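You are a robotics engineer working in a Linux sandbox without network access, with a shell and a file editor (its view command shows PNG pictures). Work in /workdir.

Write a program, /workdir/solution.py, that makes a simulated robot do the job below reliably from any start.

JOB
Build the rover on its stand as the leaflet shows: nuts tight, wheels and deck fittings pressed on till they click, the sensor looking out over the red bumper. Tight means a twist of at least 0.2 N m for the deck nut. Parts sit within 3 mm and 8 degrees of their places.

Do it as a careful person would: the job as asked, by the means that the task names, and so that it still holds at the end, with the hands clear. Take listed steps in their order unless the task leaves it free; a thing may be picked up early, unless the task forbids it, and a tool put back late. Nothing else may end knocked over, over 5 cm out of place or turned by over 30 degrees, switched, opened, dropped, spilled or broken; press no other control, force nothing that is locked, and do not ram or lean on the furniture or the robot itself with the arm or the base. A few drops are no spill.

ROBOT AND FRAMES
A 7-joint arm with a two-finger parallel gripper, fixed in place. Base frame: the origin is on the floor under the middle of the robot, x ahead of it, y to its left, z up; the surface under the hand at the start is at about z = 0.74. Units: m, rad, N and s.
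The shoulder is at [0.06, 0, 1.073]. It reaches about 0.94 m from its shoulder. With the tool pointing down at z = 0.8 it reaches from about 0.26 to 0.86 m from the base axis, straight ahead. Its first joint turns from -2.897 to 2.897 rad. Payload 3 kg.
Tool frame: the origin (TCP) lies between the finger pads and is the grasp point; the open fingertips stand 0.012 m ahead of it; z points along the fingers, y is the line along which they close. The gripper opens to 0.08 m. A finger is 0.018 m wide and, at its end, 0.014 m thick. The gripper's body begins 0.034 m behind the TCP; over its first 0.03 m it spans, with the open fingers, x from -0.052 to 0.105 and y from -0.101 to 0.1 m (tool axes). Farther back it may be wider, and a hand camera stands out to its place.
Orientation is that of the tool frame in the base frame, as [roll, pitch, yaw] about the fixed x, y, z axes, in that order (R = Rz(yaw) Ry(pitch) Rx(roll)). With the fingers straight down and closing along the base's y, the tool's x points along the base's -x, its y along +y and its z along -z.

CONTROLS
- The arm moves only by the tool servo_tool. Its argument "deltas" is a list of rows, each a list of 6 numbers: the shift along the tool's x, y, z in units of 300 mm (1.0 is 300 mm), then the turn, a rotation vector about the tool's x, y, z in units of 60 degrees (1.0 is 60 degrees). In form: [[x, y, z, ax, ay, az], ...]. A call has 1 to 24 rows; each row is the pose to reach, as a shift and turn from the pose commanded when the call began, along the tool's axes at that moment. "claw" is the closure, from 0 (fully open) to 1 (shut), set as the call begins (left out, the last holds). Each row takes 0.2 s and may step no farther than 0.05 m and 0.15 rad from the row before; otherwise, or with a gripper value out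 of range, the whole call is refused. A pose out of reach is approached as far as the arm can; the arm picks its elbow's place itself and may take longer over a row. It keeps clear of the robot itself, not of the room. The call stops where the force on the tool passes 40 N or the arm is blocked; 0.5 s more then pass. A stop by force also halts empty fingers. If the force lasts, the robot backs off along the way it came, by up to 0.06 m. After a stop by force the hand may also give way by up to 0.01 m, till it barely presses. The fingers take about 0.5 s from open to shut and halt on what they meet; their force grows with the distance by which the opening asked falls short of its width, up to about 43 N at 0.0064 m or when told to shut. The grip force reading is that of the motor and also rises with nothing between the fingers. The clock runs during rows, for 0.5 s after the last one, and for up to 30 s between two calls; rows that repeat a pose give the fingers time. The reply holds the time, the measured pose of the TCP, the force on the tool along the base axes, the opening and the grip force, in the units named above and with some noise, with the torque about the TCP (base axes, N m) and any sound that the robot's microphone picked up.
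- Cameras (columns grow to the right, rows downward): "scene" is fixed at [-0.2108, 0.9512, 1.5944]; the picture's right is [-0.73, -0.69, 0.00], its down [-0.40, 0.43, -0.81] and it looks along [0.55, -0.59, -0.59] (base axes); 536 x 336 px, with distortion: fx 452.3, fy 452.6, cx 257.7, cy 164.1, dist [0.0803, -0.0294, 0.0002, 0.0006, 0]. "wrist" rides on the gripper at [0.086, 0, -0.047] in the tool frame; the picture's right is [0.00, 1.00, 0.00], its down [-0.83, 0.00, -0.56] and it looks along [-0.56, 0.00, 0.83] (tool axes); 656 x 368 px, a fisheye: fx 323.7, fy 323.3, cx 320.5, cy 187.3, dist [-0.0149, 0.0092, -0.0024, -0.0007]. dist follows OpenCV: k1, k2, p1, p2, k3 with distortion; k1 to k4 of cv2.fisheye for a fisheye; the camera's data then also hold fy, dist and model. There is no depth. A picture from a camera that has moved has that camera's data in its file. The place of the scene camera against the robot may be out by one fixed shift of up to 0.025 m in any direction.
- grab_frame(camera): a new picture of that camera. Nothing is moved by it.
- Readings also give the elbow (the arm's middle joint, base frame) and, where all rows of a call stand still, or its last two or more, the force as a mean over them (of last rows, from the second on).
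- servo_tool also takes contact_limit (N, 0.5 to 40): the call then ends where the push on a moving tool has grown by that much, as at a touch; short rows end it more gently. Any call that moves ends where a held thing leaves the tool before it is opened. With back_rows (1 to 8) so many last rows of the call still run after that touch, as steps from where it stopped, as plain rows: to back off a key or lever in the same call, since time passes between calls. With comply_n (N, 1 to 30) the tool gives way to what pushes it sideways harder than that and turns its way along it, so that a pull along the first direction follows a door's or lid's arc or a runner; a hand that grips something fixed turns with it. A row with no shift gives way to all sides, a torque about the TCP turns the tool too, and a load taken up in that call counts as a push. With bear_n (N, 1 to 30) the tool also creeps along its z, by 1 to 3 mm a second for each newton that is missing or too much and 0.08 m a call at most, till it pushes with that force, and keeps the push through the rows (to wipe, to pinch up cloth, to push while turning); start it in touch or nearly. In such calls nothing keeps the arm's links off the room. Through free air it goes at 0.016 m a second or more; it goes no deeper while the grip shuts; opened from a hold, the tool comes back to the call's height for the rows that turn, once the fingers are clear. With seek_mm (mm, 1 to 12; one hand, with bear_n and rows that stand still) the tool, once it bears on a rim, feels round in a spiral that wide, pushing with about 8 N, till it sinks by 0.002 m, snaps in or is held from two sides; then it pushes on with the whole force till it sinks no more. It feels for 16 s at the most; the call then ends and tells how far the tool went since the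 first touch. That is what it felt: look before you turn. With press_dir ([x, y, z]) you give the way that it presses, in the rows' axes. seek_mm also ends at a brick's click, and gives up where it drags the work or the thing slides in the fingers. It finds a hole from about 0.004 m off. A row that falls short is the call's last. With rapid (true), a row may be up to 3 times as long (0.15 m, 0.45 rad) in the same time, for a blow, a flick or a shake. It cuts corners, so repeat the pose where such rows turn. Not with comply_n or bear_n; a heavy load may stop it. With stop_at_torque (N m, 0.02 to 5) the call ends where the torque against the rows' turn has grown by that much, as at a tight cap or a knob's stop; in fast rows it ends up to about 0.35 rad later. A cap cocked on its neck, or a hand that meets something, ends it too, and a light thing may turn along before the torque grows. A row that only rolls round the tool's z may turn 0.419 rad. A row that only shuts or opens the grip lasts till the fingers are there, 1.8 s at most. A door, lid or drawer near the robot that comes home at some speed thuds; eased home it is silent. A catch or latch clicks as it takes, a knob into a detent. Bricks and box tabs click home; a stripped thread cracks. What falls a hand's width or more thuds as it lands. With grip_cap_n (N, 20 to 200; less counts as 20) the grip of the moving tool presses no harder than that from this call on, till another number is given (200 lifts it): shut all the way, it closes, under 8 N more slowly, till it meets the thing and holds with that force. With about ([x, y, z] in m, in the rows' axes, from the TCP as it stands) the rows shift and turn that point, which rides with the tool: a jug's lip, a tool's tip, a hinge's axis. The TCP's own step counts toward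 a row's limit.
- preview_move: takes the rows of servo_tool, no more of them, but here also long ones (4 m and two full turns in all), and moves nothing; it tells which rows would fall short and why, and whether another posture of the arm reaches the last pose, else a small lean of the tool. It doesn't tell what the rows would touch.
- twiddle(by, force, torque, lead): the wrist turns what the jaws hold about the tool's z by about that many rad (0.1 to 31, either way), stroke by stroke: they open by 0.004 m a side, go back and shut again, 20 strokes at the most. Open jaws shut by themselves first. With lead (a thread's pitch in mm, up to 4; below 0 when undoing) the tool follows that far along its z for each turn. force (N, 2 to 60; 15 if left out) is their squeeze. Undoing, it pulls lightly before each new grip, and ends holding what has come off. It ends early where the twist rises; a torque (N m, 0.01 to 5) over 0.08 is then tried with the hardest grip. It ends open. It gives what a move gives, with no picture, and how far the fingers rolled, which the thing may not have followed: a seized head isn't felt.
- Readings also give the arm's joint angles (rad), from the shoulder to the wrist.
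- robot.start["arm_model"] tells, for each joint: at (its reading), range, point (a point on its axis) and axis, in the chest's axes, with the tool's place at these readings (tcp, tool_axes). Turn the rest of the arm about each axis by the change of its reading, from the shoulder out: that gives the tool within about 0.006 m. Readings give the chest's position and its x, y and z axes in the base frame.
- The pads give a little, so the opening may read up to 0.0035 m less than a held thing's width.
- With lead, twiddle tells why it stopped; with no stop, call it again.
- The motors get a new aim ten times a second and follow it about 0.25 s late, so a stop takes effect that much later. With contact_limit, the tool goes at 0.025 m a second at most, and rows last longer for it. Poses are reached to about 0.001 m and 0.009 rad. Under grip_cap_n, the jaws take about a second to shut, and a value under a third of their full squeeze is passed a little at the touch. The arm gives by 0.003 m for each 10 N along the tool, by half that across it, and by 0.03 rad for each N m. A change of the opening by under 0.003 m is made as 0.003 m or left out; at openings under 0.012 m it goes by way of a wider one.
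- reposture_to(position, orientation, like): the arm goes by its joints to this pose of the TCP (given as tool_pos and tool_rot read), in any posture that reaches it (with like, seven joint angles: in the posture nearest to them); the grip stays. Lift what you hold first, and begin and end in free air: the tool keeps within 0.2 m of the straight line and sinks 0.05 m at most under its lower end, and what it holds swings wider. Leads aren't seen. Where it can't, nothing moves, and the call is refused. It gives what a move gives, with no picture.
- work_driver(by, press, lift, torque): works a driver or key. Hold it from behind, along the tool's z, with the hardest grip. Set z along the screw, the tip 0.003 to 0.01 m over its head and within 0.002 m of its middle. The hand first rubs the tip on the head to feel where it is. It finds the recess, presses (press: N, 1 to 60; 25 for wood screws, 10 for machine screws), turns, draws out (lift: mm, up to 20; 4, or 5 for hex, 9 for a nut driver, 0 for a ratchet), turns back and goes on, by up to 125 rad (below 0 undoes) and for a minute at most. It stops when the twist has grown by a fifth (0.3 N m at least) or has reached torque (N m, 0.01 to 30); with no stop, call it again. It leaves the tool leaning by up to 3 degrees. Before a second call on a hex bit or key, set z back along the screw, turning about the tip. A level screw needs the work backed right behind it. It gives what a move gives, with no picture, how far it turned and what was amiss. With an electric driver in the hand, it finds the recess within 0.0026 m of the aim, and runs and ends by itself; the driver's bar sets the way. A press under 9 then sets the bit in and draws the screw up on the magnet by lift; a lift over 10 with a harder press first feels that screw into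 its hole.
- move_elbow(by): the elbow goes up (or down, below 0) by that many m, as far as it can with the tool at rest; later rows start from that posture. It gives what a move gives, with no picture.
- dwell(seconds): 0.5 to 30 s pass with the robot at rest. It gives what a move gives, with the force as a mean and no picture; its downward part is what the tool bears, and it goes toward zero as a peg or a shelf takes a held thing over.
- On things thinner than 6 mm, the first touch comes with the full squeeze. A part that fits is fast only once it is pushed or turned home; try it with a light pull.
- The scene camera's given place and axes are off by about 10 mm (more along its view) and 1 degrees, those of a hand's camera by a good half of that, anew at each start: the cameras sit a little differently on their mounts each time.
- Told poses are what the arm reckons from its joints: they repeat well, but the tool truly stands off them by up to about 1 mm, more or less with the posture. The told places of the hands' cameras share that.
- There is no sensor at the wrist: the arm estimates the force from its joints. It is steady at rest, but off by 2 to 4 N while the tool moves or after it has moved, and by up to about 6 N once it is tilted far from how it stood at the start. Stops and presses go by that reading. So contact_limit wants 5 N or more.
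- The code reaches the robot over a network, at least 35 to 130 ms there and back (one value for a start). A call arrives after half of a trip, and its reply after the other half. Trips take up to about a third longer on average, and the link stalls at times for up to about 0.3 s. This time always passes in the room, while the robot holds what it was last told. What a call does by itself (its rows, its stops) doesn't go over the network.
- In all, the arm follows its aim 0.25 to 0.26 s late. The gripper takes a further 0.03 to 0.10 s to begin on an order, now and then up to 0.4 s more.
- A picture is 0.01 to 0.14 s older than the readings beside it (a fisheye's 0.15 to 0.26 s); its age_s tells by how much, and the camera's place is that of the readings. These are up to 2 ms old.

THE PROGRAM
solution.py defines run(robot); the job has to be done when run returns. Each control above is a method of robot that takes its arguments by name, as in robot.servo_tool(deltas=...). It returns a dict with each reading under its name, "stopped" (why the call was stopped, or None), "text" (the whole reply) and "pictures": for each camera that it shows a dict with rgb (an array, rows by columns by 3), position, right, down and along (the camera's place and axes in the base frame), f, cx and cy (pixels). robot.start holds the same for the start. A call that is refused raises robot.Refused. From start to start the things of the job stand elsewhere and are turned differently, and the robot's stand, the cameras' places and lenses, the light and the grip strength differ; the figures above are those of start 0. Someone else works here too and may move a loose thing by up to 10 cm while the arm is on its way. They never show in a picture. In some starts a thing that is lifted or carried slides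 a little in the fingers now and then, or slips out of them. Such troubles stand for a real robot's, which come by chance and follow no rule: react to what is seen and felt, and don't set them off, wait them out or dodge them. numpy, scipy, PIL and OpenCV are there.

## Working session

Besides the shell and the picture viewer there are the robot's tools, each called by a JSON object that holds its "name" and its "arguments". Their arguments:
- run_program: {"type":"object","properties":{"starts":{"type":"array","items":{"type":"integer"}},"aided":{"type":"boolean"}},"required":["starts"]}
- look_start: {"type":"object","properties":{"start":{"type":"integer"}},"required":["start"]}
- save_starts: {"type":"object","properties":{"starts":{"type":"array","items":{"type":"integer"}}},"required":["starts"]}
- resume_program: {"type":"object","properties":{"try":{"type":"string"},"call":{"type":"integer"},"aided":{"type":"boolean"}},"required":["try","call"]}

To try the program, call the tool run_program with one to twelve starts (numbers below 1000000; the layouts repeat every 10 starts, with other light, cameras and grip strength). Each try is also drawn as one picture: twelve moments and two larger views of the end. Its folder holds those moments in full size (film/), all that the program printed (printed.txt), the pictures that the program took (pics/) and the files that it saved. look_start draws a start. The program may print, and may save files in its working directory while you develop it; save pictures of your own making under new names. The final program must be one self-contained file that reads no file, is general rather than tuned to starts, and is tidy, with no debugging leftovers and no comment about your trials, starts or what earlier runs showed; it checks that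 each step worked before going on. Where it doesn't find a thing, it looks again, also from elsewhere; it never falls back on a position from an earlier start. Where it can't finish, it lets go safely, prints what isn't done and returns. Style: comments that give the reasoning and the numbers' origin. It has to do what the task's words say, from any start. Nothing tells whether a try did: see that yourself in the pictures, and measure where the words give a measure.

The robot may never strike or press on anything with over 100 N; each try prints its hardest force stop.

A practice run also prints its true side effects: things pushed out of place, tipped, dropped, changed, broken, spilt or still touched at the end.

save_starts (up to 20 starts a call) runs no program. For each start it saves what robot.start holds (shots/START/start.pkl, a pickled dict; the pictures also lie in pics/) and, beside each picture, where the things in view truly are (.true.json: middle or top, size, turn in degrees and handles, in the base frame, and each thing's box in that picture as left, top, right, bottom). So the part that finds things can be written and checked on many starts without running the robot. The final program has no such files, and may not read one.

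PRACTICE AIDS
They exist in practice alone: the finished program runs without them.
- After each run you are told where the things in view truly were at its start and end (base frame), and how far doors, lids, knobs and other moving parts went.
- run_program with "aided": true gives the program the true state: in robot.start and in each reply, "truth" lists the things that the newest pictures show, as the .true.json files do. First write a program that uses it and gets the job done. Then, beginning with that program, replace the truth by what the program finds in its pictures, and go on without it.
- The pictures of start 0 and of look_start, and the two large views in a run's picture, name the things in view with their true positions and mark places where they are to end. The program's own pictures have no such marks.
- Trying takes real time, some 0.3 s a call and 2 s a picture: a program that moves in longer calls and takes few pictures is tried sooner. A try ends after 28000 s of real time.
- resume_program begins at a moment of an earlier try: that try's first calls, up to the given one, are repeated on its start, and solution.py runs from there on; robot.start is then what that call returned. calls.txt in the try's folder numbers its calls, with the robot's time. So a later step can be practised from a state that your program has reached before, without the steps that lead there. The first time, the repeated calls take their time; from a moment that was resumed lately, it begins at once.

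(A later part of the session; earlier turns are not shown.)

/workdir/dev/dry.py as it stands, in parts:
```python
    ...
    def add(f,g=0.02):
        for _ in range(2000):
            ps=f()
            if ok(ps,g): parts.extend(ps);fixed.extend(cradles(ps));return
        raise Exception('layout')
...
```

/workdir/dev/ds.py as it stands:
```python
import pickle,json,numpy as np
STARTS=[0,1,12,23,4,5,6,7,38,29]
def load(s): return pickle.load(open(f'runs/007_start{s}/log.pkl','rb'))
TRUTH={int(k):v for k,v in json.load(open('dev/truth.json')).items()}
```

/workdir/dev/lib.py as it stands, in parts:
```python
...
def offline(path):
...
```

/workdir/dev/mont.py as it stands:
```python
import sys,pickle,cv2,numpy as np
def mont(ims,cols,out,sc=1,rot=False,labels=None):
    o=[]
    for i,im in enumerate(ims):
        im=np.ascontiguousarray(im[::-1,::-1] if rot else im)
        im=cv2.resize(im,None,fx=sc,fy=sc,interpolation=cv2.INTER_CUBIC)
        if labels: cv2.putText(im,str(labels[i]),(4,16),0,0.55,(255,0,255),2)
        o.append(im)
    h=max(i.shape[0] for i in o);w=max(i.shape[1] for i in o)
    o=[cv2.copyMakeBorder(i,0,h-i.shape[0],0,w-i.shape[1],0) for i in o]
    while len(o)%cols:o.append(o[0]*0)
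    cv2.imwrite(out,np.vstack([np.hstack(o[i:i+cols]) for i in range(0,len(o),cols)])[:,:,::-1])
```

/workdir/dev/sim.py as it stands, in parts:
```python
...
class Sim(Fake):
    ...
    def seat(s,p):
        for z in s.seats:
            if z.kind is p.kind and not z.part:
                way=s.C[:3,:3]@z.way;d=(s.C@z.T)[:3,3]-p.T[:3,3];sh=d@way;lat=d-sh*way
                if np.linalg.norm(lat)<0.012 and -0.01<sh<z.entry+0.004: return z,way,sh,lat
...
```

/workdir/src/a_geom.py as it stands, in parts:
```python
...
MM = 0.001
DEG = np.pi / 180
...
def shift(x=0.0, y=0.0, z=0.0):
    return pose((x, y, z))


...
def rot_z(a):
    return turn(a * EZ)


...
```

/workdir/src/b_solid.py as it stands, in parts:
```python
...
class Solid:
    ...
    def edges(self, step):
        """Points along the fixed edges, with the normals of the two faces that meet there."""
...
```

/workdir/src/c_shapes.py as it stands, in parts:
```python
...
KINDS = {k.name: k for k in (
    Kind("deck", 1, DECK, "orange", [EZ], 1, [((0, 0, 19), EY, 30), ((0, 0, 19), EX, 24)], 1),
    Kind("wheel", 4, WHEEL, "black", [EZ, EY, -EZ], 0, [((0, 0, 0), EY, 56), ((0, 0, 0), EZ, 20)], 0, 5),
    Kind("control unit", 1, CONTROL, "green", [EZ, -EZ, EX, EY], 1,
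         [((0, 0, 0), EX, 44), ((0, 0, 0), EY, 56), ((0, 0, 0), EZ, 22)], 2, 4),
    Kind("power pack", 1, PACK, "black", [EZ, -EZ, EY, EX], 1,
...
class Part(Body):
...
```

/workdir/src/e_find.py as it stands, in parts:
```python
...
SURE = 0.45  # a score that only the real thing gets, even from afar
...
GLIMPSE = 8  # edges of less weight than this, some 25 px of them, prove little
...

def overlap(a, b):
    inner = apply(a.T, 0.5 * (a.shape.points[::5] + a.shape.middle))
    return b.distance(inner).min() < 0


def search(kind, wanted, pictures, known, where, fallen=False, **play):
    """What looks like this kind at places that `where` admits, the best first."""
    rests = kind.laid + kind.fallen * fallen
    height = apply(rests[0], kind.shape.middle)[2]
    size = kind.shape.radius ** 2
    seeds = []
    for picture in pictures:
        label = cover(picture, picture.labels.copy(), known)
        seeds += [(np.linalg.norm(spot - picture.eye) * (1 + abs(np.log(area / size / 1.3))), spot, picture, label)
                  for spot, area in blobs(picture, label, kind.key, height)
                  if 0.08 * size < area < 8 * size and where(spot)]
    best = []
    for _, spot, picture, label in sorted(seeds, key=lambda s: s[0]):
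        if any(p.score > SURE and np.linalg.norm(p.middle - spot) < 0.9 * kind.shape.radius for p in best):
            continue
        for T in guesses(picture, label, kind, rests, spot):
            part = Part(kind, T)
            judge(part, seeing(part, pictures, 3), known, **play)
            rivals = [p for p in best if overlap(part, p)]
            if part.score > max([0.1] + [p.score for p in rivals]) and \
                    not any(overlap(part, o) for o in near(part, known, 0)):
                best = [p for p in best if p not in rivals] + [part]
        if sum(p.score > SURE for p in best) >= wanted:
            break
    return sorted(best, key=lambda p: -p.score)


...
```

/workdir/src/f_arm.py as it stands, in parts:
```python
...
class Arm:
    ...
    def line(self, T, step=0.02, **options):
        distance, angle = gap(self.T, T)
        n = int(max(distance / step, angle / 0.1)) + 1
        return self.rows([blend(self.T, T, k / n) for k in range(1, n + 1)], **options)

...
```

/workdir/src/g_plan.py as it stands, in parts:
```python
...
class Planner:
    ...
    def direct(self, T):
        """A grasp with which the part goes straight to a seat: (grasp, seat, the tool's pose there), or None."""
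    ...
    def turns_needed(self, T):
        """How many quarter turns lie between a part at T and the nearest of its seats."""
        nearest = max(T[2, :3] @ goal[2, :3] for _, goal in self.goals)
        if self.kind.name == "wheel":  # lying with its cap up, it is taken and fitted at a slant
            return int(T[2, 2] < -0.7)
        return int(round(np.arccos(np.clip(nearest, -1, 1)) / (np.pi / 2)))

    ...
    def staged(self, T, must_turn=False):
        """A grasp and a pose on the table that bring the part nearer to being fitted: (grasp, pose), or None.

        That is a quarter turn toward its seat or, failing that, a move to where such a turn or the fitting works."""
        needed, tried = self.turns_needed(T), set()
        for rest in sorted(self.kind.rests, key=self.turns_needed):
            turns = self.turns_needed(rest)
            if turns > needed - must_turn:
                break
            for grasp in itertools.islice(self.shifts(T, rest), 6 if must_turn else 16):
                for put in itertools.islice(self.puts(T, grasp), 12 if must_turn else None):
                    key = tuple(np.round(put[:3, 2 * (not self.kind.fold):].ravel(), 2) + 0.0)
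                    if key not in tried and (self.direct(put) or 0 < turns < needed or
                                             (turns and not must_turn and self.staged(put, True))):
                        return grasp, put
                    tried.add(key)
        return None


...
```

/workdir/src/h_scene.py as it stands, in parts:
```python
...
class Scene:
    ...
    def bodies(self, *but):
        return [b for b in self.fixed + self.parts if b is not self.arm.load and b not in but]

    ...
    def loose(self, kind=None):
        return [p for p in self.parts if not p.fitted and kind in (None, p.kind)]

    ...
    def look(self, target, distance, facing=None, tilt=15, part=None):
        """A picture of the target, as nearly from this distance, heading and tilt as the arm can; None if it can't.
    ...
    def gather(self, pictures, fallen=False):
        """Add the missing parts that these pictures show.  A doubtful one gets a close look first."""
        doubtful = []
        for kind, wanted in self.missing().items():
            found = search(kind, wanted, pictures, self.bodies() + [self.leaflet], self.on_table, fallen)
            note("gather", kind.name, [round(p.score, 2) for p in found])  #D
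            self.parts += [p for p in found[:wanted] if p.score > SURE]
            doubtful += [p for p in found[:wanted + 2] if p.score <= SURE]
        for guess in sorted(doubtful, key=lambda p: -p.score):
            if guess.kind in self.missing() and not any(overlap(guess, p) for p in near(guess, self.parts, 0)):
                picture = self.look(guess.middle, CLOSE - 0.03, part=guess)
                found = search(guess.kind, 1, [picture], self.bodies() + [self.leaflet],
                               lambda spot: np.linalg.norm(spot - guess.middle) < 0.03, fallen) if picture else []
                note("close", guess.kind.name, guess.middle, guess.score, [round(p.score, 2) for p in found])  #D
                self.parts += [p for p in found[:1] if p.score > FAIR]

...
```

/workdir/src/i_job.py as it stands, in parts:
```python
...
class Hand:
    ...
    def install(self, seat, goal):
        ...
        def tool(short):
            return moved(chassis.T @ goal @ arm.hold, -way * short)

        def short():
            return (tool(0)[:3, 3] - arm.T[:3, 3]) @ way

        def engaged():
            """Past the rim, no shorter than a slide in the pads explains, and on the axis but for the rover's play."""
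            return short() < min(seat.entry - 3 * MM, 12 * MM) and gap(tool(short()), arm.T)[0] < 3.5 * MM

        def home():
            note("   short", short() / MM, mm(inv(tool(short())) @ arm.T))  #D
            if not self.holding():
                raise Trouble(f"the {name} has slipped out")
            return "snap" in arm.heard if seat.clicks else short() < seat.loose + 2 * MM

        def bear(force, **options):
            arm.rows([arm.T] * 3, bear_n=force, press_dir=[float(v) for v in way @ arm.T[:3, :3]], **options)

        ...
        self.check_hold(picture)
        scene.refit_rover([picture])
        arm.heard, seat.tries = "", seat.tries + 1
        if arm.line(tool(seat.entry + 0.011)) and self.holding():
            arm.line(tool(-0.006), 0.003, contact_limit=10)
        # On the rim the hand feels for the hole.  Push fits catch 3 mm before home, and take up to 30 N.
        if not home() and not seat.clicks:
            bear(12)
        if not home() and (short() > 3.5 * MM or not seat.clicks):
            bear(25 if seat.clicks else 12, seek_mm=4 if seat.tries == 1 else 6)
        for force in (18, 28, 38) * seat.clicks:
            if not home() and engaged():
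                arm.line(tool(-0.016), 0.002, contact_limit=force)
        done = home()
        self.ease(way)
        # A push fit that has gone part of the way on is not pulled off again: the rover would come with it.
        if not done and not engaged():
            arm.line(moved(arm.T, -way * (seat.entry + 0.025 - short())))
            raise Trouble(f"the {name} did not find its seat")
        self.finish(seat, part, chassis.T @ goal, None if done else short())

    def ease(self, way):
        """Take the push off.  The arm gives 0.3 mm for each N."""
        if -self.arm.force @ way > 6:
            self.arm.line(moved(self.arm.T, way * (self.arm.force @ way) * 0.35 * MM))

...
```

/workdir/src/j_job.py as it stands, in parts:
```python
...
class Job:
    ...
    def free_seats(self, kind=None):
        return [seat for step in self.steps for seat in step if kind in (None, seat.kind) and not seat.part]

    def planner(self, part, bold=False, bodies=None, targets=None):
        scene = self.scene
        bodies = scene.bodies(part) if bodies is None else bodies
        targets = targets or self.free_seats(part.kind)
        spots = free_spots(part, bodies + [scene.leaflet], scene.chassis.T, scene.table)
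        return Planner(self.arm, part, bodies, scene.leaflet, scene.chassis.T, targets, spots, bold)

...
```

```bash
cd /workdir; sed -n 187,215p runs/026_start50877/log.txt | cut -c1-230; echo; sed -n 296,345p runs/026_start50544/log.txt | cut -c1-280; echo;  sed -n 303,340p runs/026_start51207/log.txt | cut -c1-280
```

```text
[278 t708 c77] put nut [ 1.92 26.33 -2.2 ] [0.32 0.32 0.11]
[278 t708 c77] TROUBLE the nut has slipped out
[279 t709 c77] == CHECKPOINT 279 nut
[288 t723 c78] rover 0.838 237.8266 [-0.21  0.71  0.  ] [-0.    0.   -0.31] truth rover deck off [ 1.6 -1.2  0.5] yaw -46.0 tilt 0
[288 t723 c78] confirm wheel [0.62, 0.48] 0.9134 [ 0.02 -0.15  0.4 ] [ 0.01 -1.1  -0.  ] truth rover wheel off [-0.1 -0.   0.4] yaw 50.0 tilt 90
[288 t723 c79] gather nut [np.float64(0.35)]
[290 t727 c79] close nut [0.2617 0.6416 0.753 ] 0.346 [np.float64(0.24)]
[290 t727 c82] askew nut (np.float64(0.6565664551556043), np.float64(0.9212198424070301), array([0.2619, 0.6393, 0.748 ]))
[297 t742 c85] askew close 0.6751 0.9401 [262.06 639.33 748.23] [  0.18  -0.69 -63.92] truth deck nut off [ 1.1 -0.7  1.2] yaw 78.0 tilt 0
[297 t742 c85] FIT nut [0.2621 0.6393 0.7482] cost 0.9786
[300 t752 c86] confirm nut [0.77, 0.17] 0.9182 [-0.07 -0.11 -0.  ] [0.01 0.04 2.97] truth deck nut off [ 0.9 -0.7  1.2] yaw 78.0 tilt 0
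[302 t757 c86] gripped nut 0.0248 0.0255 [-0.17 -0.2   0.13] [ 0.1   0.03 -0.  ] [-0.2  0.4  1.8] lean 0.2242
[305 t763 c86] in hand nut 0.9268 0.9268 -0.7994 0.0248 truth deck nut off [ 1.1 -0.7 -0.7] yaw 20.0 tilt 1
[305 t763 c86] rover 0.786 128.3087 [ 0.51 -0.93  0.  ] [-0.    0.    0.11] truth rover deck off [ 0.6 -0.9  0.5] yaw -46.0 tilt 0
[307 t768 c86]     servo_tool deltas=11 contact_limit=10 F [-0.4, 0.4, 2.2] M [-0.25, -0.1, 0.25] w 0.0248 ['stopped in row 10: TOUCH']
[307 t768 c86]    short 6.4779 [-0.12  0.07  0.  ] [-0.03  0.1   0.11]
[307 t768 c86]    short 6.4779 [-0.12  0.07  0.  ] [-0.03  0.1   0.11]
[307 t768 c86]    short 6.4779 [-0.12  0.07  0.  ] [-0.03  0.1   0.11]
[310 t832 c86]     twiddle by=31 force=20 torque=0.45 lead=1 F [1.1, 0.1, 1.4] M [-0.11, -0.01, 0.08] w 0.0399 ['fingers rolled: 18.5', 'strokes: 7']
[311 t891 c87]     twiddle by=31 force=20 torque=0.45 lead=1 F [-1.0, 0.6, 2.1] M [-0.1, -0.32, 0.16] w 0.0389 ['fingers rolled: 15.708', 'strokes: 6']
[312 t959 c87]     twiddle by=31 force=20 torque=0.45 lead=1 F [0.0, 0.5, 1.0] M [0.0, -0.2, 0.11] w 0.0391 ['fingers rolled: 12.636', 'strokes: 7', 'stopped: the twist at the wrist rose to the torque asked for']
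[316 t964 c87]     servo_tool deltas=10 stop_at_torque=0.22 F [-0.5, 0.5, 1.7] M [-0.16, 0.16, 0.04] w 0.0252 ['stopped in row 3: the torque grew by the amount asked; the commanded pose is now the measured one']
[320 t967 c87] rover 0.8929 218.2211 [0.32 0.47 0.  ] [-0.   -0.    0.42] truth rover deck off [-0.3 -0.6  0.5] yaw -46.0 tilt 0
[321 t967 c87] seated nut 0.6839 68.0461 [-0.15  0.06  0.65] [-0.62  0.37 -0.  ] truth deck nut off [ 0.7 -1.   0.6] yaw -33.0 tilt 0
[323 t972 c87] rover 0.9301 219.0186 [-0.3   0.43  0.  ] [-0.    0.   -0.05] truth rover deck off [ 0.3 -0.7  0.5] yaw -46.0 tilt 0
[324 t974 c87] == CHECKPOINT 324 nut
[324 t974 c88] FIT wheel [0.6553 0.2312 0.7732] cost 0.8126
[326 t978 c89] confirm wheel [0.53, 0.39] 0.7188 [ 0.23  0.08 -0.21] [-0.04 -0.71 -0.  ] truth rover wheel off [ 0.2 -1.5  0.3] yaw 62.0 tilt 90
[328 t984 c89] gripped wheel 0.0548 0.056 [-0.6  -0.4  -0.79] [-0.21  0.3   0.36] [-0.4  1.5  1.8] lean 0.0409

[397 t1106 c93]     servo_tool deltas=7 contact_limit=7 F [2.5, -1.9, 0.8] M [0.07, 0.2, 0.04] w 0.0455 ['stopped in row 6: TOUCH']
[397 t1106 c93] put sensor [ 0.08 -0.1   0.35] [ 0.03 -0.03  0.34]
[401 t1110 c93] == CHECKPOINT 401 sensor
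[401 t1110 c94] FIT sensor [0.4554 0.2453 0.7635] cost 0.6373
[403 t1113 c94] confirm sensor [0.55] 0.8441 [1.29 0.1  0.  ] [-0.    0.01 -0.22] truth rover wheel off [  42.3 -115.1  -41.5] yaw 50.0 tilt 91
[405 t1118 c94] gripped sensor 0.0453 0.046 [-0.25  0.04 -0.2 ] [ 0.2   0.1  -0.31] [ 1.  -0.2 -0.3] lean 0.0106
[408 t1126 c98] in hand sensor 0.4372 0.7221 2.5954 0.0453 truth beacon light off [  1.   36.4 -45.8] yaw -137.0 tilt 1
[408 t1126 c98] SLID
[408 t1126 c98] rover 0.9091 99.3427 [ 0.51 -0.3   0.  ] [-0.   -0.    1.13] truth rover deck off [ 0.3 -0.5  0.5] yaw -45.0 tilt 0
[410 t1130 c98]     servo_tool deltas=9 contact_limit=10 F [0.8, 1.1, -0.1] M [-0.15, 0.06, -0.16] w 0.0453 ['stopped in row 7: TOUCH']
[410 t1130 c98]    short 7.9043 [ 0.03 -0.3   0.  ] [-0.09 -0.22  0.02]
[410 t1130 c98]    short 7.9043 [ 0.03 -0.3   0.  ] [-0.09 -0.22  0.02]
[411 t1148 c98]     servo_tool deltas=3 bear_n=25 press_dir=[ 0.002 -0.002  1.   ] seek_mm=4 F [1.4, -0.1, 7.3] M [0.1, 0.11, -0.08] w 0.0453 ['the tool went since the first touch: [-0.0005, 0.0042, -0.0007]']
[411 t1148 c98]    short 0.9043 [ 2.7  -3.71  0.  ] [-0.32 -1.54 -0.22]
[411 t1148 c98]    short 0.9043 [ 2.7  -3.71  0.  ] [-0.32 -1.54 -0.22]
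[411 t1148 c98]    short 0.9043 [ 2.7  -3.71  0.  ] [-0.32 -1.54 -0.22]
[411 t1148 c98]    short 0.9043 [ 2.7  -3.71  0.  ] [-0.32 -1.54 -0.22]
[413 t1150 c98] TROUBLE the sensor did not find its seat
[414 t1150 c98] == CHECKPOINT 414 sensor
[418 t1160 c100]     servo_tool deltas=4 contact_limit=7 F [1.7, 0.8, -1.0] M [-0.17, 0.14, -0.15] w 0.0453 ['stopped in row 3: TOUCH']
[418 t1160 c100] put sensor [ 0.05 -0.29 -0.1 ] [-0.29  0.    0.  ]
[427 t1175 c101] rover 0.8027 322.8509 [-0.86 -0.21  0.  ] [-0.    0.   -1.38] truth rover deck off [ 0.6 -0.5  0.5] yaw -47.0 tilt 0
[427 t1175 c101] FIT sensor [0.4542 0.2457 0.7634] cost 0.6595
[430 t1183 c102] confirm sensor [0.59] 0.8596 [-0.28 -0.08 -0.02] [ 0.01  0.04 -0.28] truth rover wheel off [  44.5 -116.4  -41.6] yaw 49.0 tilt 91
[432 t1189 c102] gripped sensor 0.0453 0.046 [-0.11  0.56 -0.12] [ 0.06  0.07 -0.28] [1.2 0.4 0.6] lean 0.205
[435 t1196 c104] in hand sensor 0.6 0.6 -0.244 0.0453 truth beacon light off [ -0.  -38.  -45.1] yaw 131.0 tilt 0
[435 t1196 c104] rover 0.9687 95.137 [ 0.13  0.39 -0.  ] [-0.    0.   -0.03] truth rover deck off [ 0.8 -0.9  0.5] yaw -47.0 tilt 0
[437 t1200 c104]     servo_tool deltas=9 contact_limit=10 F [0.7, -0.1, 1.4] M [0.06, -0.04, -0.06] w 0.0454 ['stopped in row 6: TOUCH']
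[437 t1200 c104]    short 8.1779 [ 0.45 -0.67  0.  ] [-0.21  0.34 -0.13]
[437 t1200 c104]    short 8.1779 [ 0.45 -0.67  0.  ] [-0.21  0.34 -0.13]
[438 t1204 c104]     servo_tool deltas=3 bear_n=25 press_dir=[-0.007 -0.004  1.   ] seek_mm=6 F [2.6, -0.1, -0.7] M [0.08, -0.11, -0.03] w 0.0454 ['the tool went since the first touch: [0.0002, -0.0016, -0.0076]', 'heard: snap', 'stopped in row 3: it sank and bears again, or is h
[438 t1204 c104]    short 0.3779 [-0.5   0.91 -0.  ] [ 0.09  0.17 -0.25]
[438 t1204 c104]    short 0.3779 [-0.5   0.91 -0.  ] [ 0.09  0.17 -0.25]
[438 t1204 c104]    short 0.3779 [-0.5   0.91 -0.  ] [ 0.09  0.17 -0.25]
[438 t1204 c104]    short 0.3779 [-0.5   0.91 -0.  ] [ 0.09  0.17 -0.25]
[441 t1207 c104] == CHECKPOINT 441 sensor
[444 t1214 c105] end; pictures 85

[423 t1184 c109] == CHECKPOINT 423 sensor
[423 t1184 c109] FIT sensor [0.5619 0.328  0.7635] cost 0.6319
[426 t1191 c110] confirm sensor [0.42] 0.5599 [-0.4   2.    0.02] [ 0.    0.   -0.11] truth rover wheel off [  80.3 -105.9  -41.5] yaw 50.0 tilt 91
[428 t1197 c110] gripped sensor 0.0452 0.046 [-0.69  0.1   0.22] [0.32 0.11 0.09] [ 0.5  0.1 -0.4] lean 0.0037
[431 t1205 c112] in hand sensor 0.7368 0.7368 -0.4398 0.0452 truth beacon light off [ -1.7 -37.9 -45.1] yaw 135.0 tilt 0
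[431 t1205 c112] rover 0.8862 90.0087 [ 0.02 -0.03  0.  ] [ 0.   -0.   -0.61] truth rover deck off [-1.  -0.2  0.5] yaw -45.0 tilt 0
[433 t1209 c112]     servo_tool deltas=9 contact_limit=10 F [1.2, 1.4, -1.1] M [0.19, -0.15, -0.1] w 0.0452 ['stopped in row 7: TOUCH']
[433 t1209 c112]    short 7.8417 [0.4  0.29 0.  ] [0.09 0.   0.03]
[433 t1209 c112]    short 7.8417 [0.4  0.29 0.  ] [0.09 0.   0.03]
[434 t1226 c112]     servo_tool deltas=3 bear_n=25 press_dir=[-0.002  0.002  1.   ] seek_mm=4 F [-7.2, -4.4, 9.4] M [0.02, 0.26, 0.1] w 0.0452 ['the tool went since the first touch: [0.0022, 0.0022, -0.0002]']
[434 t1226 c112]    short 1.6417 [3.73 0.5  0.01] [-0.42 -2.18  0.66]
[434 t1226 c112]    short 1.6417 [3.73 0.5  0.01] [-0.42 -2.18  0.66]
[434 t1226 c112]    short 1.6417 [3.73 0.5  0.01] [-0.42 -2.18  0.66]
[434 t1226 c112]    short 1.6417 [3.73 0.5  0.01] [-0.42 -2.18  0.66]
[436 t1228 c112] TROUBLE the sensor did not find its seat
[437 t1229 c112] == CHECKPOINT 437 sensor
[441 t1239 c114]     servo_tool deltas=4 contact_limit=7 F [-1.3, -1.5, 1.4] M [0.15, -0.2, 0.09] w 0.0452 ['stopped in row 4: TOUCH']
[441 t1239 c114] put sensor [ 0.08 -0.18  0.11] [ 0.   -0.29  0.06]
[450 t1254 c115] rover 0.7762 316.8924 [-1.44  1.41  0.  ] [-0.   -0.    0.34] truth rover deck off [-0.9 -0.2  0.5] yaw -45.0 tilt 0
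[450 t1254 c115] FIT sensor [0.5613 0.3258 0.7637] cost 0.6531
[453 t1261 c116] confirm sensor [0.47] 0.6187 [-0.16  1.05  0.02] [ 0.    0.   -0.32] truth rover wheel off [  77.  -107.2  -41.2] yaw 50.0 tilt 91
[455 t1267 c116] gripped sensor 0.0454 0.046 [-0.02 -0.27  0.94] [-0.05  0.11 -0.15] [-0.3  0.2  0.8] lean 0.212
[458 t1274 c118] in hand sensor 0.4286 0.4286 -0.7668 0.0454 truth beacon light off [ -0.1  37.1 -47.6] yaw 138.0 tilt 1
[458 t1274 c118] rover 0.8647 90.503 [0.05 0.15 0.  ] [ 0.   -0.    0.01] truth rover deck off [-0.8 -0.3  0.5] yaw -45.0 tilt 0
[460 t1278 c118]     servo_tool deltas=9 contact_limit=10 F [0.6, -1.0, 0.2] M [0.16, 0.02, 0.03] w 0.0454 ['stopped in row 7: TOUCH']
[460 t1278 c118]    short 7.9643 [-0.08 -0.15 -0.  ] [-0.03  0.18 -0.13]
[460 t1278 c118]    short 7.9643 [-0.08 -0.15 -0.  ] [-0.03  0.18 -0.13]
[461 t1285 c118]     servo_tool deltas=3 bear_n=25 press_dir=[-0.009 -0.001  1.   ] seek_mm=6 F [-1.6, -2.9, 3.2] M [0.36, -0.25, -0.11] w 0.0454 ['the tool went since the first touch: [0.0008, 0.0006, -0.001]', 'heard: snap', 'stopped in row 3: it sank and bears again, or is hel
[461 t1285 c118]    short 0.5643 [1.05 0.42 0.01] [ 0.03 -0.57 -0.53]
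[461 t1285 c118]    short 0.5643 [1.05 0.42 0.01] [ 0.03 -0.57 -0.53]
[461 t1285 c118]    short 0.5643 [1.05 0.42 0.01] [ 0.03 -0.57 -0.53]
[461 t1285 c118]    short 0.5643 [1.05 0.42 0.01] [ 0.03 -0.57 -0.53]
[464 t1289 c118] == CHECKPOINT 464 sensor
[467 t1295 c118] end; pictures 81
```

```bash
cd /workdir; for f in runs/0{1,2}*/log.txt; do awk -v F=$f '/FIT|RESCUE/{name=$5" "$6} /seek_mm/{ if ($0 !~ /stopped/) {s=$0; getline a; getline b; while (b ~ /short/) {getline b}; sub(/.*first touch/,"",s); sub(/.*short/,"",a); print F, name, s, a, "|", substr(b,1,110)} }' $f; done | grep -v 026_start50322 | cut -c6-260 | tail -50; echo; grep -h "seek_mm" runs/0{1,2}*/log.txt | sed 's/.*stopped in row [0-9]*: //' | grep -v "^\[" | cut -c1-90 | sort | uniq -c
```

```text
010_start0/log.txt  : [-0.0005, -0.0007, 0.0002]'] [169 t302 c10] seek 0.4546 [-0.21  1.14  0.  ] [-0.73  0.41 -0.23] | [170 t303 c10] unloaded 0.3551 [ 1.  -4.3  7.7]
026_start31222/log.txt motor [0.1767 : [-0.0003, -0.0014, -0.0001]']  3.0482 [ 0.52 -1.17  0.  ] [ 0.72 -2.12  0.06] | [133 t288 c50] TROUBLE the motor did not find its seat
026_start50544/log.txt sensor [0.4554 : [-0.0005, 0.0042, -0.0007]']  0.9043 [ 2.7  -3.71  0.  ] [-0.32 -1.54 -0.22] | [413 t1150 c98] TROUBLE the sensor did not find its seat
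026_start51207/log.txt sensor [0.5619 : [0.0022, 0.0022, -0.0002]']  1.6417 [3.73 0.5  0.01] [-0.42 -2.18  0.66] | [436 t1228 c112] TROUBLE the sensor did not find its seat

    116 it sank and bears again, or is held from two sides; the commanded pose is now the measured
      1 the force on the tool passed its limit at 42 N (the readings are from after the stop); the
```

```bash
cd /workdir; export OMP_NUM_THREADS=1; cat > dev/t63.py <<'E'
exec(open('dev/lib.py').read())
job=offline('runs/026_start50877/s0241.pkl'); sc=job.scene
nut=sc.loose(KINDS['nut'])[0]
for kind,rest in ((KINDS['nut'],KINDS['nut'].rests[1]),(KINDS['spacer'],KINDS['spacer'].rests[1])):
  part=Part(kind,shift(0.3,0.575)@rest)
  pl=job.planner(part,False,sc.bodies(nut),targets=[s for st in job.steps for s in st if s.kind is kind])
  for spot in pl.spots[:5]:
    out=[]
    for yaw in range(0,360,30):
        T=shift(*spot)@rot_z(yaw*DEG)@rest
        r=pl.staged(T,True)
        out.append(round(float(r[0].cost),1) if r else None)
    print(kind.name,np.round(spot,3),round(np.hypot(*spot),2),out)
E
time python3 dev/t63.py
```

```text
nut [0.299 0.576] 0.65 [None, None, None, None, None, None, 6.3, 5.7, 5.0, 5.9, None, 7.8]
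nut [0.257 0.619] 0.67 [6.1, 5.9, None, 4.8, 6.5, None, None, None, 8.7, 5.6, 6.5, 6.0]
nut [0.31  0.629] 0.7 [7.1, None, None, None, None, None, None, None, 6.2, 5.8, 6.3, 5.4]
nut [0.245 0.566] 0.62 [6.7, None, None, None, 4.9, 5.2, 5.2, 5.3, 4.9, 5.8, None, 6.5]
nut [0.204 0.631] 0.66 [5.9, 6.1, 5.3, 5.4, 5.3, None, None, 7.8, 4.8, 5.5, 6.4, 6.3]
spacer [0.299 0.576] 0.65 [None, None, None, None, None, None, None, None, None, None, None, None]
spacer [0.257 0.619] 0.67 [None, None, None, None, None, None, None, None, None, None, None, None]
spacer [0.31  0.629] 0.7 [None, None, None, None, None, None, None, None, None, None, None, None]
spacer [0.245 0.566] 0.62 [None, None, None, None, None, None, None, None, None, None, None, None]
spacer [0.204 0.631] 0.66 [None, None, None, None, None, None, None, None, None, None, None, None]
real	4m13.606s
user	3m59.324s
sys	0m14.170s
```

```bash
cd /workdir; export OMP_NUM_THREADS=1; python3 - <<'E'
import re
def sub(fn,a,b):
    s=open(fn).read(); assert s.count(a)==1,(fn,a,s.count(a)); open(fn,'w').write(s.replace(a,b))
import shutil,os
if not os.path.exists('src_bak8'): shutil.copytree('src','src_bak8')
sub('src/e_find.py','''def overlap(a, b):''','''def sure(part):
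    """Whether a find needs no close look.  A corner of some other thing may score well, but on few edges."""
    return part.score > SURE and part.weight > 2.5 * GLIMPSE


def overlap(a, b):''')
sub('src/e_find.py','if any(p.score > SURE and np.linalg.norm','if any(sure(p) and np.linalg.norm')
sub('src/e_find.py','if sum(p.score > SURE for p in best) >= wanted:','if sum(map(sure, best)) >= wanted:')
sub('src/h_scene.py','''            self.parts += [p for p in found[:wanted] if p.score > SURE]
            doubtful += [p for p in found[:wanted + 2] if p.score <= SURE]
''','''            self.parts += [p for p in found if sure(p)][:wanted]
            doubtful += [p for p in found[:wanted + 2] if not sure(p)]
''')
sub('src/j_job.py','''        targets = targets or self.free_seats(part.kind)
''','''        free = self.free_seats(part.kind)
        # A seat that has failed twice may have something on it, so the others get their turn first.
        targets = targets or [seat for seat in free if seat.tries < min(s.tries for s in free) + 2]
''')
E
cat dev/dry2.py; cat dev/dry.py | head -80
```

```text
"""dry run with the retry flow. args: layouts"""
import sys; ARGS=sys.argv[1:]; sys.argv=['x']
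exec(open('dev/dry.py').read())
def note(*a):
    if VERB>1 and str(a[0]).startswith('travel'):_note(*a)
def checkpoint(*a): pass
_take=DryHand.take
def take(s,part,g,planner):
    s.arm.failed.append(part.T@g.hold); s.origin=part.T
    try: r=_take(s,part,g,planner)
    except AssertionError as e: raise Trouble('assert '+str(e))
    s.arm.failed.pop(); return r
DryHand.take=take
def wrapf(fn):
    def g(s,*a):
        try: return fn(s,*a)
        except AssertionError as e: raise Trouble('assert '+str(e))
    return g
DryHand.put=wrapf(DryHand.put); DryHand.install=wrapf(DryHand.install)
def empty(s):
    if s.arm.load: s.arm.load.T=s.hand.origin; s.arm.load=None
    return s.arm.T[:3,3]
Dry.empty_hand=empty
def review(s,spot):
    for a in (0,60,-60):
        try: s.look(np.r_[spot[:2],TABLE_Z+0.02],0.25,heading(spot)+a*DEG,25)
        except Trouble: pass
Scene.review=review; Arm.picture=lambda s:None
import io,contextlib
for a in ARGS:
    n=int(a); job=make(n); sc=job.scene; DEV['troubles']=-100; res='ok'
    buf=io.StringIO()
    with contextlib.redirect_stdout(sys.stdout if VERB else buf):
        for step in job.steps:
            try: job.do(step)
            except Stuck as e:
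                k=step[0].kind
                res=f"STUCK {e} {[(np.round(apply(inv(sc.chassis.T),p.middle)[:2]*1000),round(float(np.hypot(p.middle[0]-0.06,p.middle[1])),2)) for p in sc.loose(k)]}"; break
            except Exception as e: res='EXC '+str(e); break
    print(n,res,'takes',job.n,'cpu',round(time.process_time()-job.t0),[l[22:-1] for l in buf.getvalue().splitlines() if l.startswith('Trying')],flush=True)
"""planner + travel dry run. args: layouts (0-9 real, >=10 synthetic)"""
exec(open('dev/lib.py').read())
W={k%10:v for k,v in pickle.load(open('dev/worlds.pkl','rb')).items()}
START=pickle.load(open('shots/0/start.pkl','rb'))
def cradles(parts): return [Body(CRADLE,pose([*p.T[:2,3],TABLE_Z])@rot_z(heading(p.T[:,2])+np.pi/2)) for p in parts if p.kind.name=='wheel']
def world(n):
    if n<10:
        C,lf,ps=W[n];return C,lf,[Part(KINDS[k],T) for k,T in ps]
    rng=np.random.default_rng(n);C,lf,_=W[n%10];U=rng.uniform
    parts=[];fixed=[Body(CHASSIS,C),Body(STAND,C),Body(LEAFLET,lf)];h=heading(C[:,0])
    def far(T,k):
        m=apply(T,KINDS[k].shape.middle);return np.hypot(m[0]-0.06,m[1])>0.875 or np.hypot(m[0],m[1])<0.35
    def at(k,x,y,yaw,rest=0): return pose([*apply(C,[x,y,0])[:2],0])@rot_z(h+yaw*DEG)@KINDS[k].laid[rest]
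    def ok(ps,g=0.02):
        for p in ps:
            P=apply(p.T,p.shape.points)
            if far(p.T,p.kind.name) or min(b.distance(P).min() for b in fixed[1:]+parts)<g or fixed[0].distance(P).min()<0.004: return False
            x,y,_=apply(inv(C),p.middle)
            if abs(x)<0.105 and abs(y)<0.063: return False
        return True
    def add(f,g=0.02):
        for _ in range(2000):
            ps=f()
            if ok(ps,g): parts.extend(ps);fixed.extend(cradles(ps));return
        raise Exception('layout')
    add(lambda:[Part(KINDS['deck'],at('deck',U(-.07,.05),U(.108,.22),rng.choice([0,0,0,90,-90])+U(-11,11)))])
    def pair(s):
        x,y,a=U(-.1,.1),s*U(.27,.4),U(-32,32);f=rng.choice([0,180])
        return [Part(KINDS['wheel'],at('wheel',x+d*np.cos(a*DEG),y+d*np.sin(a*DEG),a+f)) for d in (-.05,.05)]
    add(lambda:pair(1));add(lambda:pair(-1))
    for i in range(4): add(lambda:[Part(KINDS['motor'],at('motor',U(-.11,.17),U(-.3,0),U(-35,35)+180*(i%2),i//2))],0.012)
    for k,y in (('power pack',(-.46,0)),('spacer',(-.44,0)),('spacer',(-.44,0)),('control unit',(-.08,.45)),('nut',(-.12,.45)),('nut',(-.12,.45)),('beacon',(-.15,.46)),('beacon',(-.15,.46)),('sensor',(0,.4))):
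        add(lambda:[Part(KINDS[k],at(k,U(-.22,.2),U(*y),U(0,360)))])
    return C,lf,parts
class Fake:
    class Refused(Exception): pass
    def __init__(s):
        s.start=dict(START);s.kin=Kinematics(START);s.q=np.array(START['joint angles']);s.T=Arm(s).T;s.t=0;s.w=0.08;s.trace=[]
    def servo_tool(s,deltas,claw=None,**k):
        o=s.T;last=np.zeros(6);text=''
        if not 0<len(deltas)<=24: raise s.Refused('rows')
        for d in deltas:
            d=np.array(d)*np.r_[[.3]*3,[60*DEG]*3];a,b=gap(twist(last),twist(d));last=d
            if a>0.05 or b>0.15: raise s.Refused(f'step {a} {b}')
            q=s.q.copy();q[2]*=0.9
            q,ok=s.kin.solve([o@twist(d)],q,0.0);s.q=q[0];s.t+=0.2
            if not ok[0]: s.T=s.kin.forward(q)[0][0];text='out of reach';print('      fake miss',mm(inv(s.T)@o@twist(d)),s.q);break
            s.T=o@twist(d);s.trace.append(s.T)
        if claw is not None: s.w=0.08*(1-claw)
        s.t+=0.6
        return {'tool_pos':s.T[:3,3],'tool_rot':Rotation.from_matrix(s.T[:3,:3]).as_euler('xyz'),'joint angles':s.q,'grip_width':s.w,'stopped':None,'text':text,'force':[0,0,0]}
class DryHand(Hand):
    def go(s,goal,*a):
        arm=s.arm;r=arm.robot;t=r.t;r.trace=[];c=time.process_time()
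        arm.travel(goal,s.scene.room(),*a);s.job.cpu=max(s.job.cpu,time.process_time()-c)
        if arm.load:
            z=[apply(T@inv(arm.hold),arm.load.shape.points)[:,2].min()-TABLE_Z for T in r.trace]
            s.job.Z+=z;return f't{r.t-t:.1f} z {np.round(np.array(z[::2])*1000).astype(int).tolist()}'
    def take(s,part,g,planner):
        arm=s.arm;s.job.n+=1
        if s.job.n>60: raise Exception('loop')
        s.job.msg=f"{part.kind.name} at {np.round(apply(inv(s.scene.chassis.T),part.middle)[:2]*1000)} r{np.hypot(*part.middle[:2]):.2f} lean {lean(part.T@g.hold)/DEG:.0f} op+{(g.opening-g.width)*1000:.0f} w{g.width*1000:.0f} cost {g.cost:.1f}"
        tool=part.T@g.hold
        s.go(tool@shift(z=-planner.hover),g.opening)
        assert arm.line(tool),'descent'
        arm.grip(g.width);arm.load,arm.hold=part,g.hold
        assert arm.rows([moved(tool,e) for e in g.exit]),'exit'
        return True
    def put(s,T):
        arm=s.arm;m=s.go(moved(T@arm.hold,0.033*EZ));assert arm.line(T@arm.hold),'put'
        s.job.say('MOVE',s.job.msg,'->',np.round(apply(inv(s.scene.chassis.T),T[:3,3])[:2]*1000),f'lean {lean(T@arm.hold)/DEG:.0f}',m)
        arm.load.T=T;arm.load=None;assert arm.line(arm.T@shift(z=-HOVER)),'back'
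    def install(s,seat,goal):
        arm=s.arm;C=s.scene.chassis.T;tool=C@goal@arm.hold;part=arm.load
        m=s.go(moved(tool,-C[:3,:3]@seat.way*(seat.entry+0.025)));assert arm.line(tool),'seat'
        if VERB>1:s.job.say('fit',s.job.msg,f'lean {lean(tool)/DEG:.0f}',m)
        arm.load=None;part.T,part.fitted,seat.part=C@goal,True,part;assert arm.line(arm.T@shift(z=-HOVER)),'back'
class Dry(Job):
    def __init__(s,r):
        Job.__init__(s,r);s.hand=DryHand(s.arm,s.scene);s.hand.job=s;s.Z=[];s.cpu=0
```

```bash
cd /workdir; export OMP_NUM_THREADS=1; python3 - <<'E'
def sub(fn,a,b):
    s=open(fn).read(); assert s.count(a)==1,(fn,a,s.count(a)); open(fn,'w').write(s.replace(a,b))
sub('src/i_job.py','''        if not home() and (short() > 3.5 * MM or not seat.clicks):
            bear(25 if seat.clicks else 12, seek_mm=4 if seat.tries == 1 else 6)
        for force in (18, 28, 38) * seat.clicks:
            if not home() and engaged():
                arm.line(tool(-0.016), 0.002, contact_limit=force)
        done = home()
        self.ease(way)
        # A push fit that has gone part of the way on is not pulled off again: the rover would come with it.
        if not done and not engaged():
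''','''        missed = False
        if not home() and (short() > 3.5 * MM or not seat.clicks):
            bear(25 if seat.clicks else 12, seek_mm=4 if seat.tries == 1 else 6)
            missed = "stopped" not in arm.reading["text"]  # it felt round till its time was up
        for force in (18, 28, 38) * seat.clicks:
            if not missed and not home() and engaged():
                arm.line(tool(-0.016), 0.002, contact_limit=force)
        done = home()
        self.ease(way)
        # A push fit that has gone part of the way on is not pulled off again: the rover would come with it.
        if not done and (missed or not engaged()):
''')
sub('src/g_plan.py','''        needed, tried = self.turns_needed(T), set()
''','''        needed, tried, detours = self.turns_needed(T), set(), []
''')
sub('src/g_plan.py','''                    if key not in tried and (self.direct(put) or 0 < turns < needed or
                                             (turns and not must_turn and self.staged(put, True))):
                        return grasp, put
                    tried.add(key)
        return None
''','''                    if key in tried:
                        continue
                    tried.add(key)
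                    if self.direct(put) or 0 < turns < needed:
                        return grasp, put
                    if turns and not must_turn and (turning := self.staged(put, True)):
                        detours.append((turning[0].cost, (grasp, put)))
                        # A quarter turn with room to spare costs about 5, and still works if the part rolls a little.
                        if turning[0].cost < 6:
                            return grasp, put
                if detours:
                    return min(detours, key=lambda d: d[0])[1]
        return None
''')
E
grep -h "seek_mm" runs/026_start50100/calls.txt | head -2 | cut -c1-300; grep -rn "stops so far" runs/026_start50100/calls.txt | head -2 | cut -c1-300; python3 - <<'E'
import pickle,glob
S=pickle.load(open('/workdir/runs/026_start50100/s0443.pkl','rb')); print(S['reading']['text'])
E
(V=0 timeout 560 python3 dev/dry2.py 0 1 2 3 4 > v/d1.txt 2>&1 &) ; V=0 timeout 560 python3 dev/dry2.py 5 6 7 8 9; cat v/d1.txt
```

```text
clock: 1338.4
tool_pos: [0.3598, 0.1466, 0.8998]
tool_rot: [3.14, -0.007, -1.59]
force: [-1.9, -0.4, -1.7]
mean force: [-1.85, -0.35, -1.69]
wrist_torque: [-0.05, -0.4, -0.07]
grip_width: 0.0221
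grasp_force: 0.0
joint angles: [-0.49, -0.564, 1.126, 2.871, 0.812, 0.719, -1.656]
elbow: [-0.0271, 0.131, 1.3589]
chest position: [-0.0, -0.0001, 1.0731]
chest axes: [[1.0, 0.0, 0.0], [0.0, 1.0, 0.0], [0.0, 0.0, 1.0]]
stops so far: 1, the hardest at 42 N
5 ok takes 26 cpu 53 []
6 ok takes 26 cpu 46 []
7 ok takes 29 cpu 61 []
8 ok takes 26 cpu 53 []
9 ok takes 28 cpu 60 []
0 ok takes 29 cpu 71 []
1 ok takes 30 cpu 66 []
2 ok takes 26 cpu 52 []
3 ok takes 27 cpu 61 []
```

```bash
cd /workdir; cat v/d1.txt | tail -1; cat dev/build.py; python3 dev/build.py runs/026_start50322/s0110.pkl; sed -n 108,113p runs/026_start50322/calls.txt | cut -c1-120
```

```text
4 ok takes 26 cpu 41 []
"""build.py [final] | [state.pkl] [script.py]"""
import sys,glob,re,base64,zlib
a=sys.argv[1:]
final='final' in a
src=''.join(open(f).read() for f in sorted(glob.glob('/workdir/src/[a-%s]_*.py'%('y' if final else 'z'))))
if final:
    src=''.join(l for l in src.splitlines(True) if not l.rstrip().endswith('#D'))
else:
    for x in a:
        if x.endswith('.pkl'): src=src.replace('STATE = None  #STATE','STATE = %r'%base64.b64encode(zlib.compress(open(x,'rb').read())).decode())
        if x.startswith('inject='): src=src.replace('INJECT = 0  #INJECT','INJECT = '+x[7:])
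        if x.endswith('.py'): src=src.replace('SCRIPT = None  #SCRIPT','SCRIPT = %r'%open(x).read())
compile(src,'solution.py','exec')
open('/workdir/solution.py','w').write(src)
print(len(src.splitlines()),'lines')
2463 lines
108 217.5 s servo_tool
109 218.2 s grab_frame
110 219.5 s dwell
111 222.1 s servo_tool
112 222.9 s grab_frame
113 225.3 s servo_tool
```

{"name": "resume_program", "arguments": {"try": "026_start50322", "call": 110, "aided": true}}

```text
start 50322: the program ran to its end; ended at 1367 s after 398 calls; force stops 0; side effects: none; picture: runs/027_start50322/film.png
truly, at the start (base frame, m): power pack middle [0.13, 0.767, 0.749], turned -38.0 degrees; drive motor middle [0.263, 0.573, 0.751], turned 67.0 degrees; drive motor middle [0.142, 0.53, 0.751], turned -139.0 degrees; drive motor middle [0.231, 0.338, 0.751], turned 8.0 degrees; drive motor middle [0.191, 0.452, 0.751], turned -120.0 degrees; rover deck middle [0.455, 0.351, 0.75], turned -51.0 degrees; spacer middle [0.352, 0.61, 0.751], turned 51.0 degrees; spacer middle [0.058, 0.515, 0.751], turned 60.0 degrees; rover wheel middle [-0.009, 0.636, 0.773], turned 32.0 degrees; rover wheel middle [0.501, 0.211, 0.773], turned 19.0 degrees; rover wheel middle [0.076, 0.688, 0.773], turned 32.0 degrees; rover wheel middle [0.596, 0.244, 0.773], turned 19.0 degrees; deck nut middle [0.743, 0.354, 0.747], turned -77.0 degrees; beacon light middle [0.447, 0.49, 0.748], turned 56.0 degrees; deck nut middle [0.322, 0.169, 0.747], turned -85.0 degrees; beacon light middle [0.477, 0.115, 0.748], turned -139.0 degrees
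truly, at the end (base frame, m): drive motor middle [0.342, 0.386, 0.805], turned 45.0 degrees; drive motor middle [0.398, 0.441, 0.805], turned -135.0 degrees; rover deck middle [0.328, 0.44, 0.826], turned -45.0 degrees; rover wheel middle [0.33, 0.535, 0.805], turned 50.0 degrees; rover wheel middle [0.341, 0.36, 0.805], turned 49.0 degrees; rover wheel middle [0.249, 0.453, 0.805], turned 50.0 degrees; rover wheel middle [0.423, 0.442, 0.805], turned 50.0 degrees; deck nut middle [0.373, 0.485, 0.827], turned -65.0 degrees; beacon light middle [0.242, 0.408, 0.832], turned 96.0 degrees; deck nut middle [0.299, 0.411, 0.827], turned -58.0 degrees; beacon light middle [0.296, 0.354, 0.832], turned 62.0 degrees; control unit middle [0.336, 0.448, 0.831], turned -45.0 degrees; distance sensor middle [0.268, 0.38, 0.843], turned -45.0 degrees; rover chassis middle [0.336, 0.448, 0.812], turned -45.0 degrees; leaflet middle [0.559, 0.654, 0.873], turned -31.0 degrees; wheel cradle middle [0.552, 0.229, 0.745], turned -71.0 degrees
Trying again, because the motor did not find its seat.
Trying again, because the motor did not come along.
Trying again, because the part slipped out.
left: []
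```

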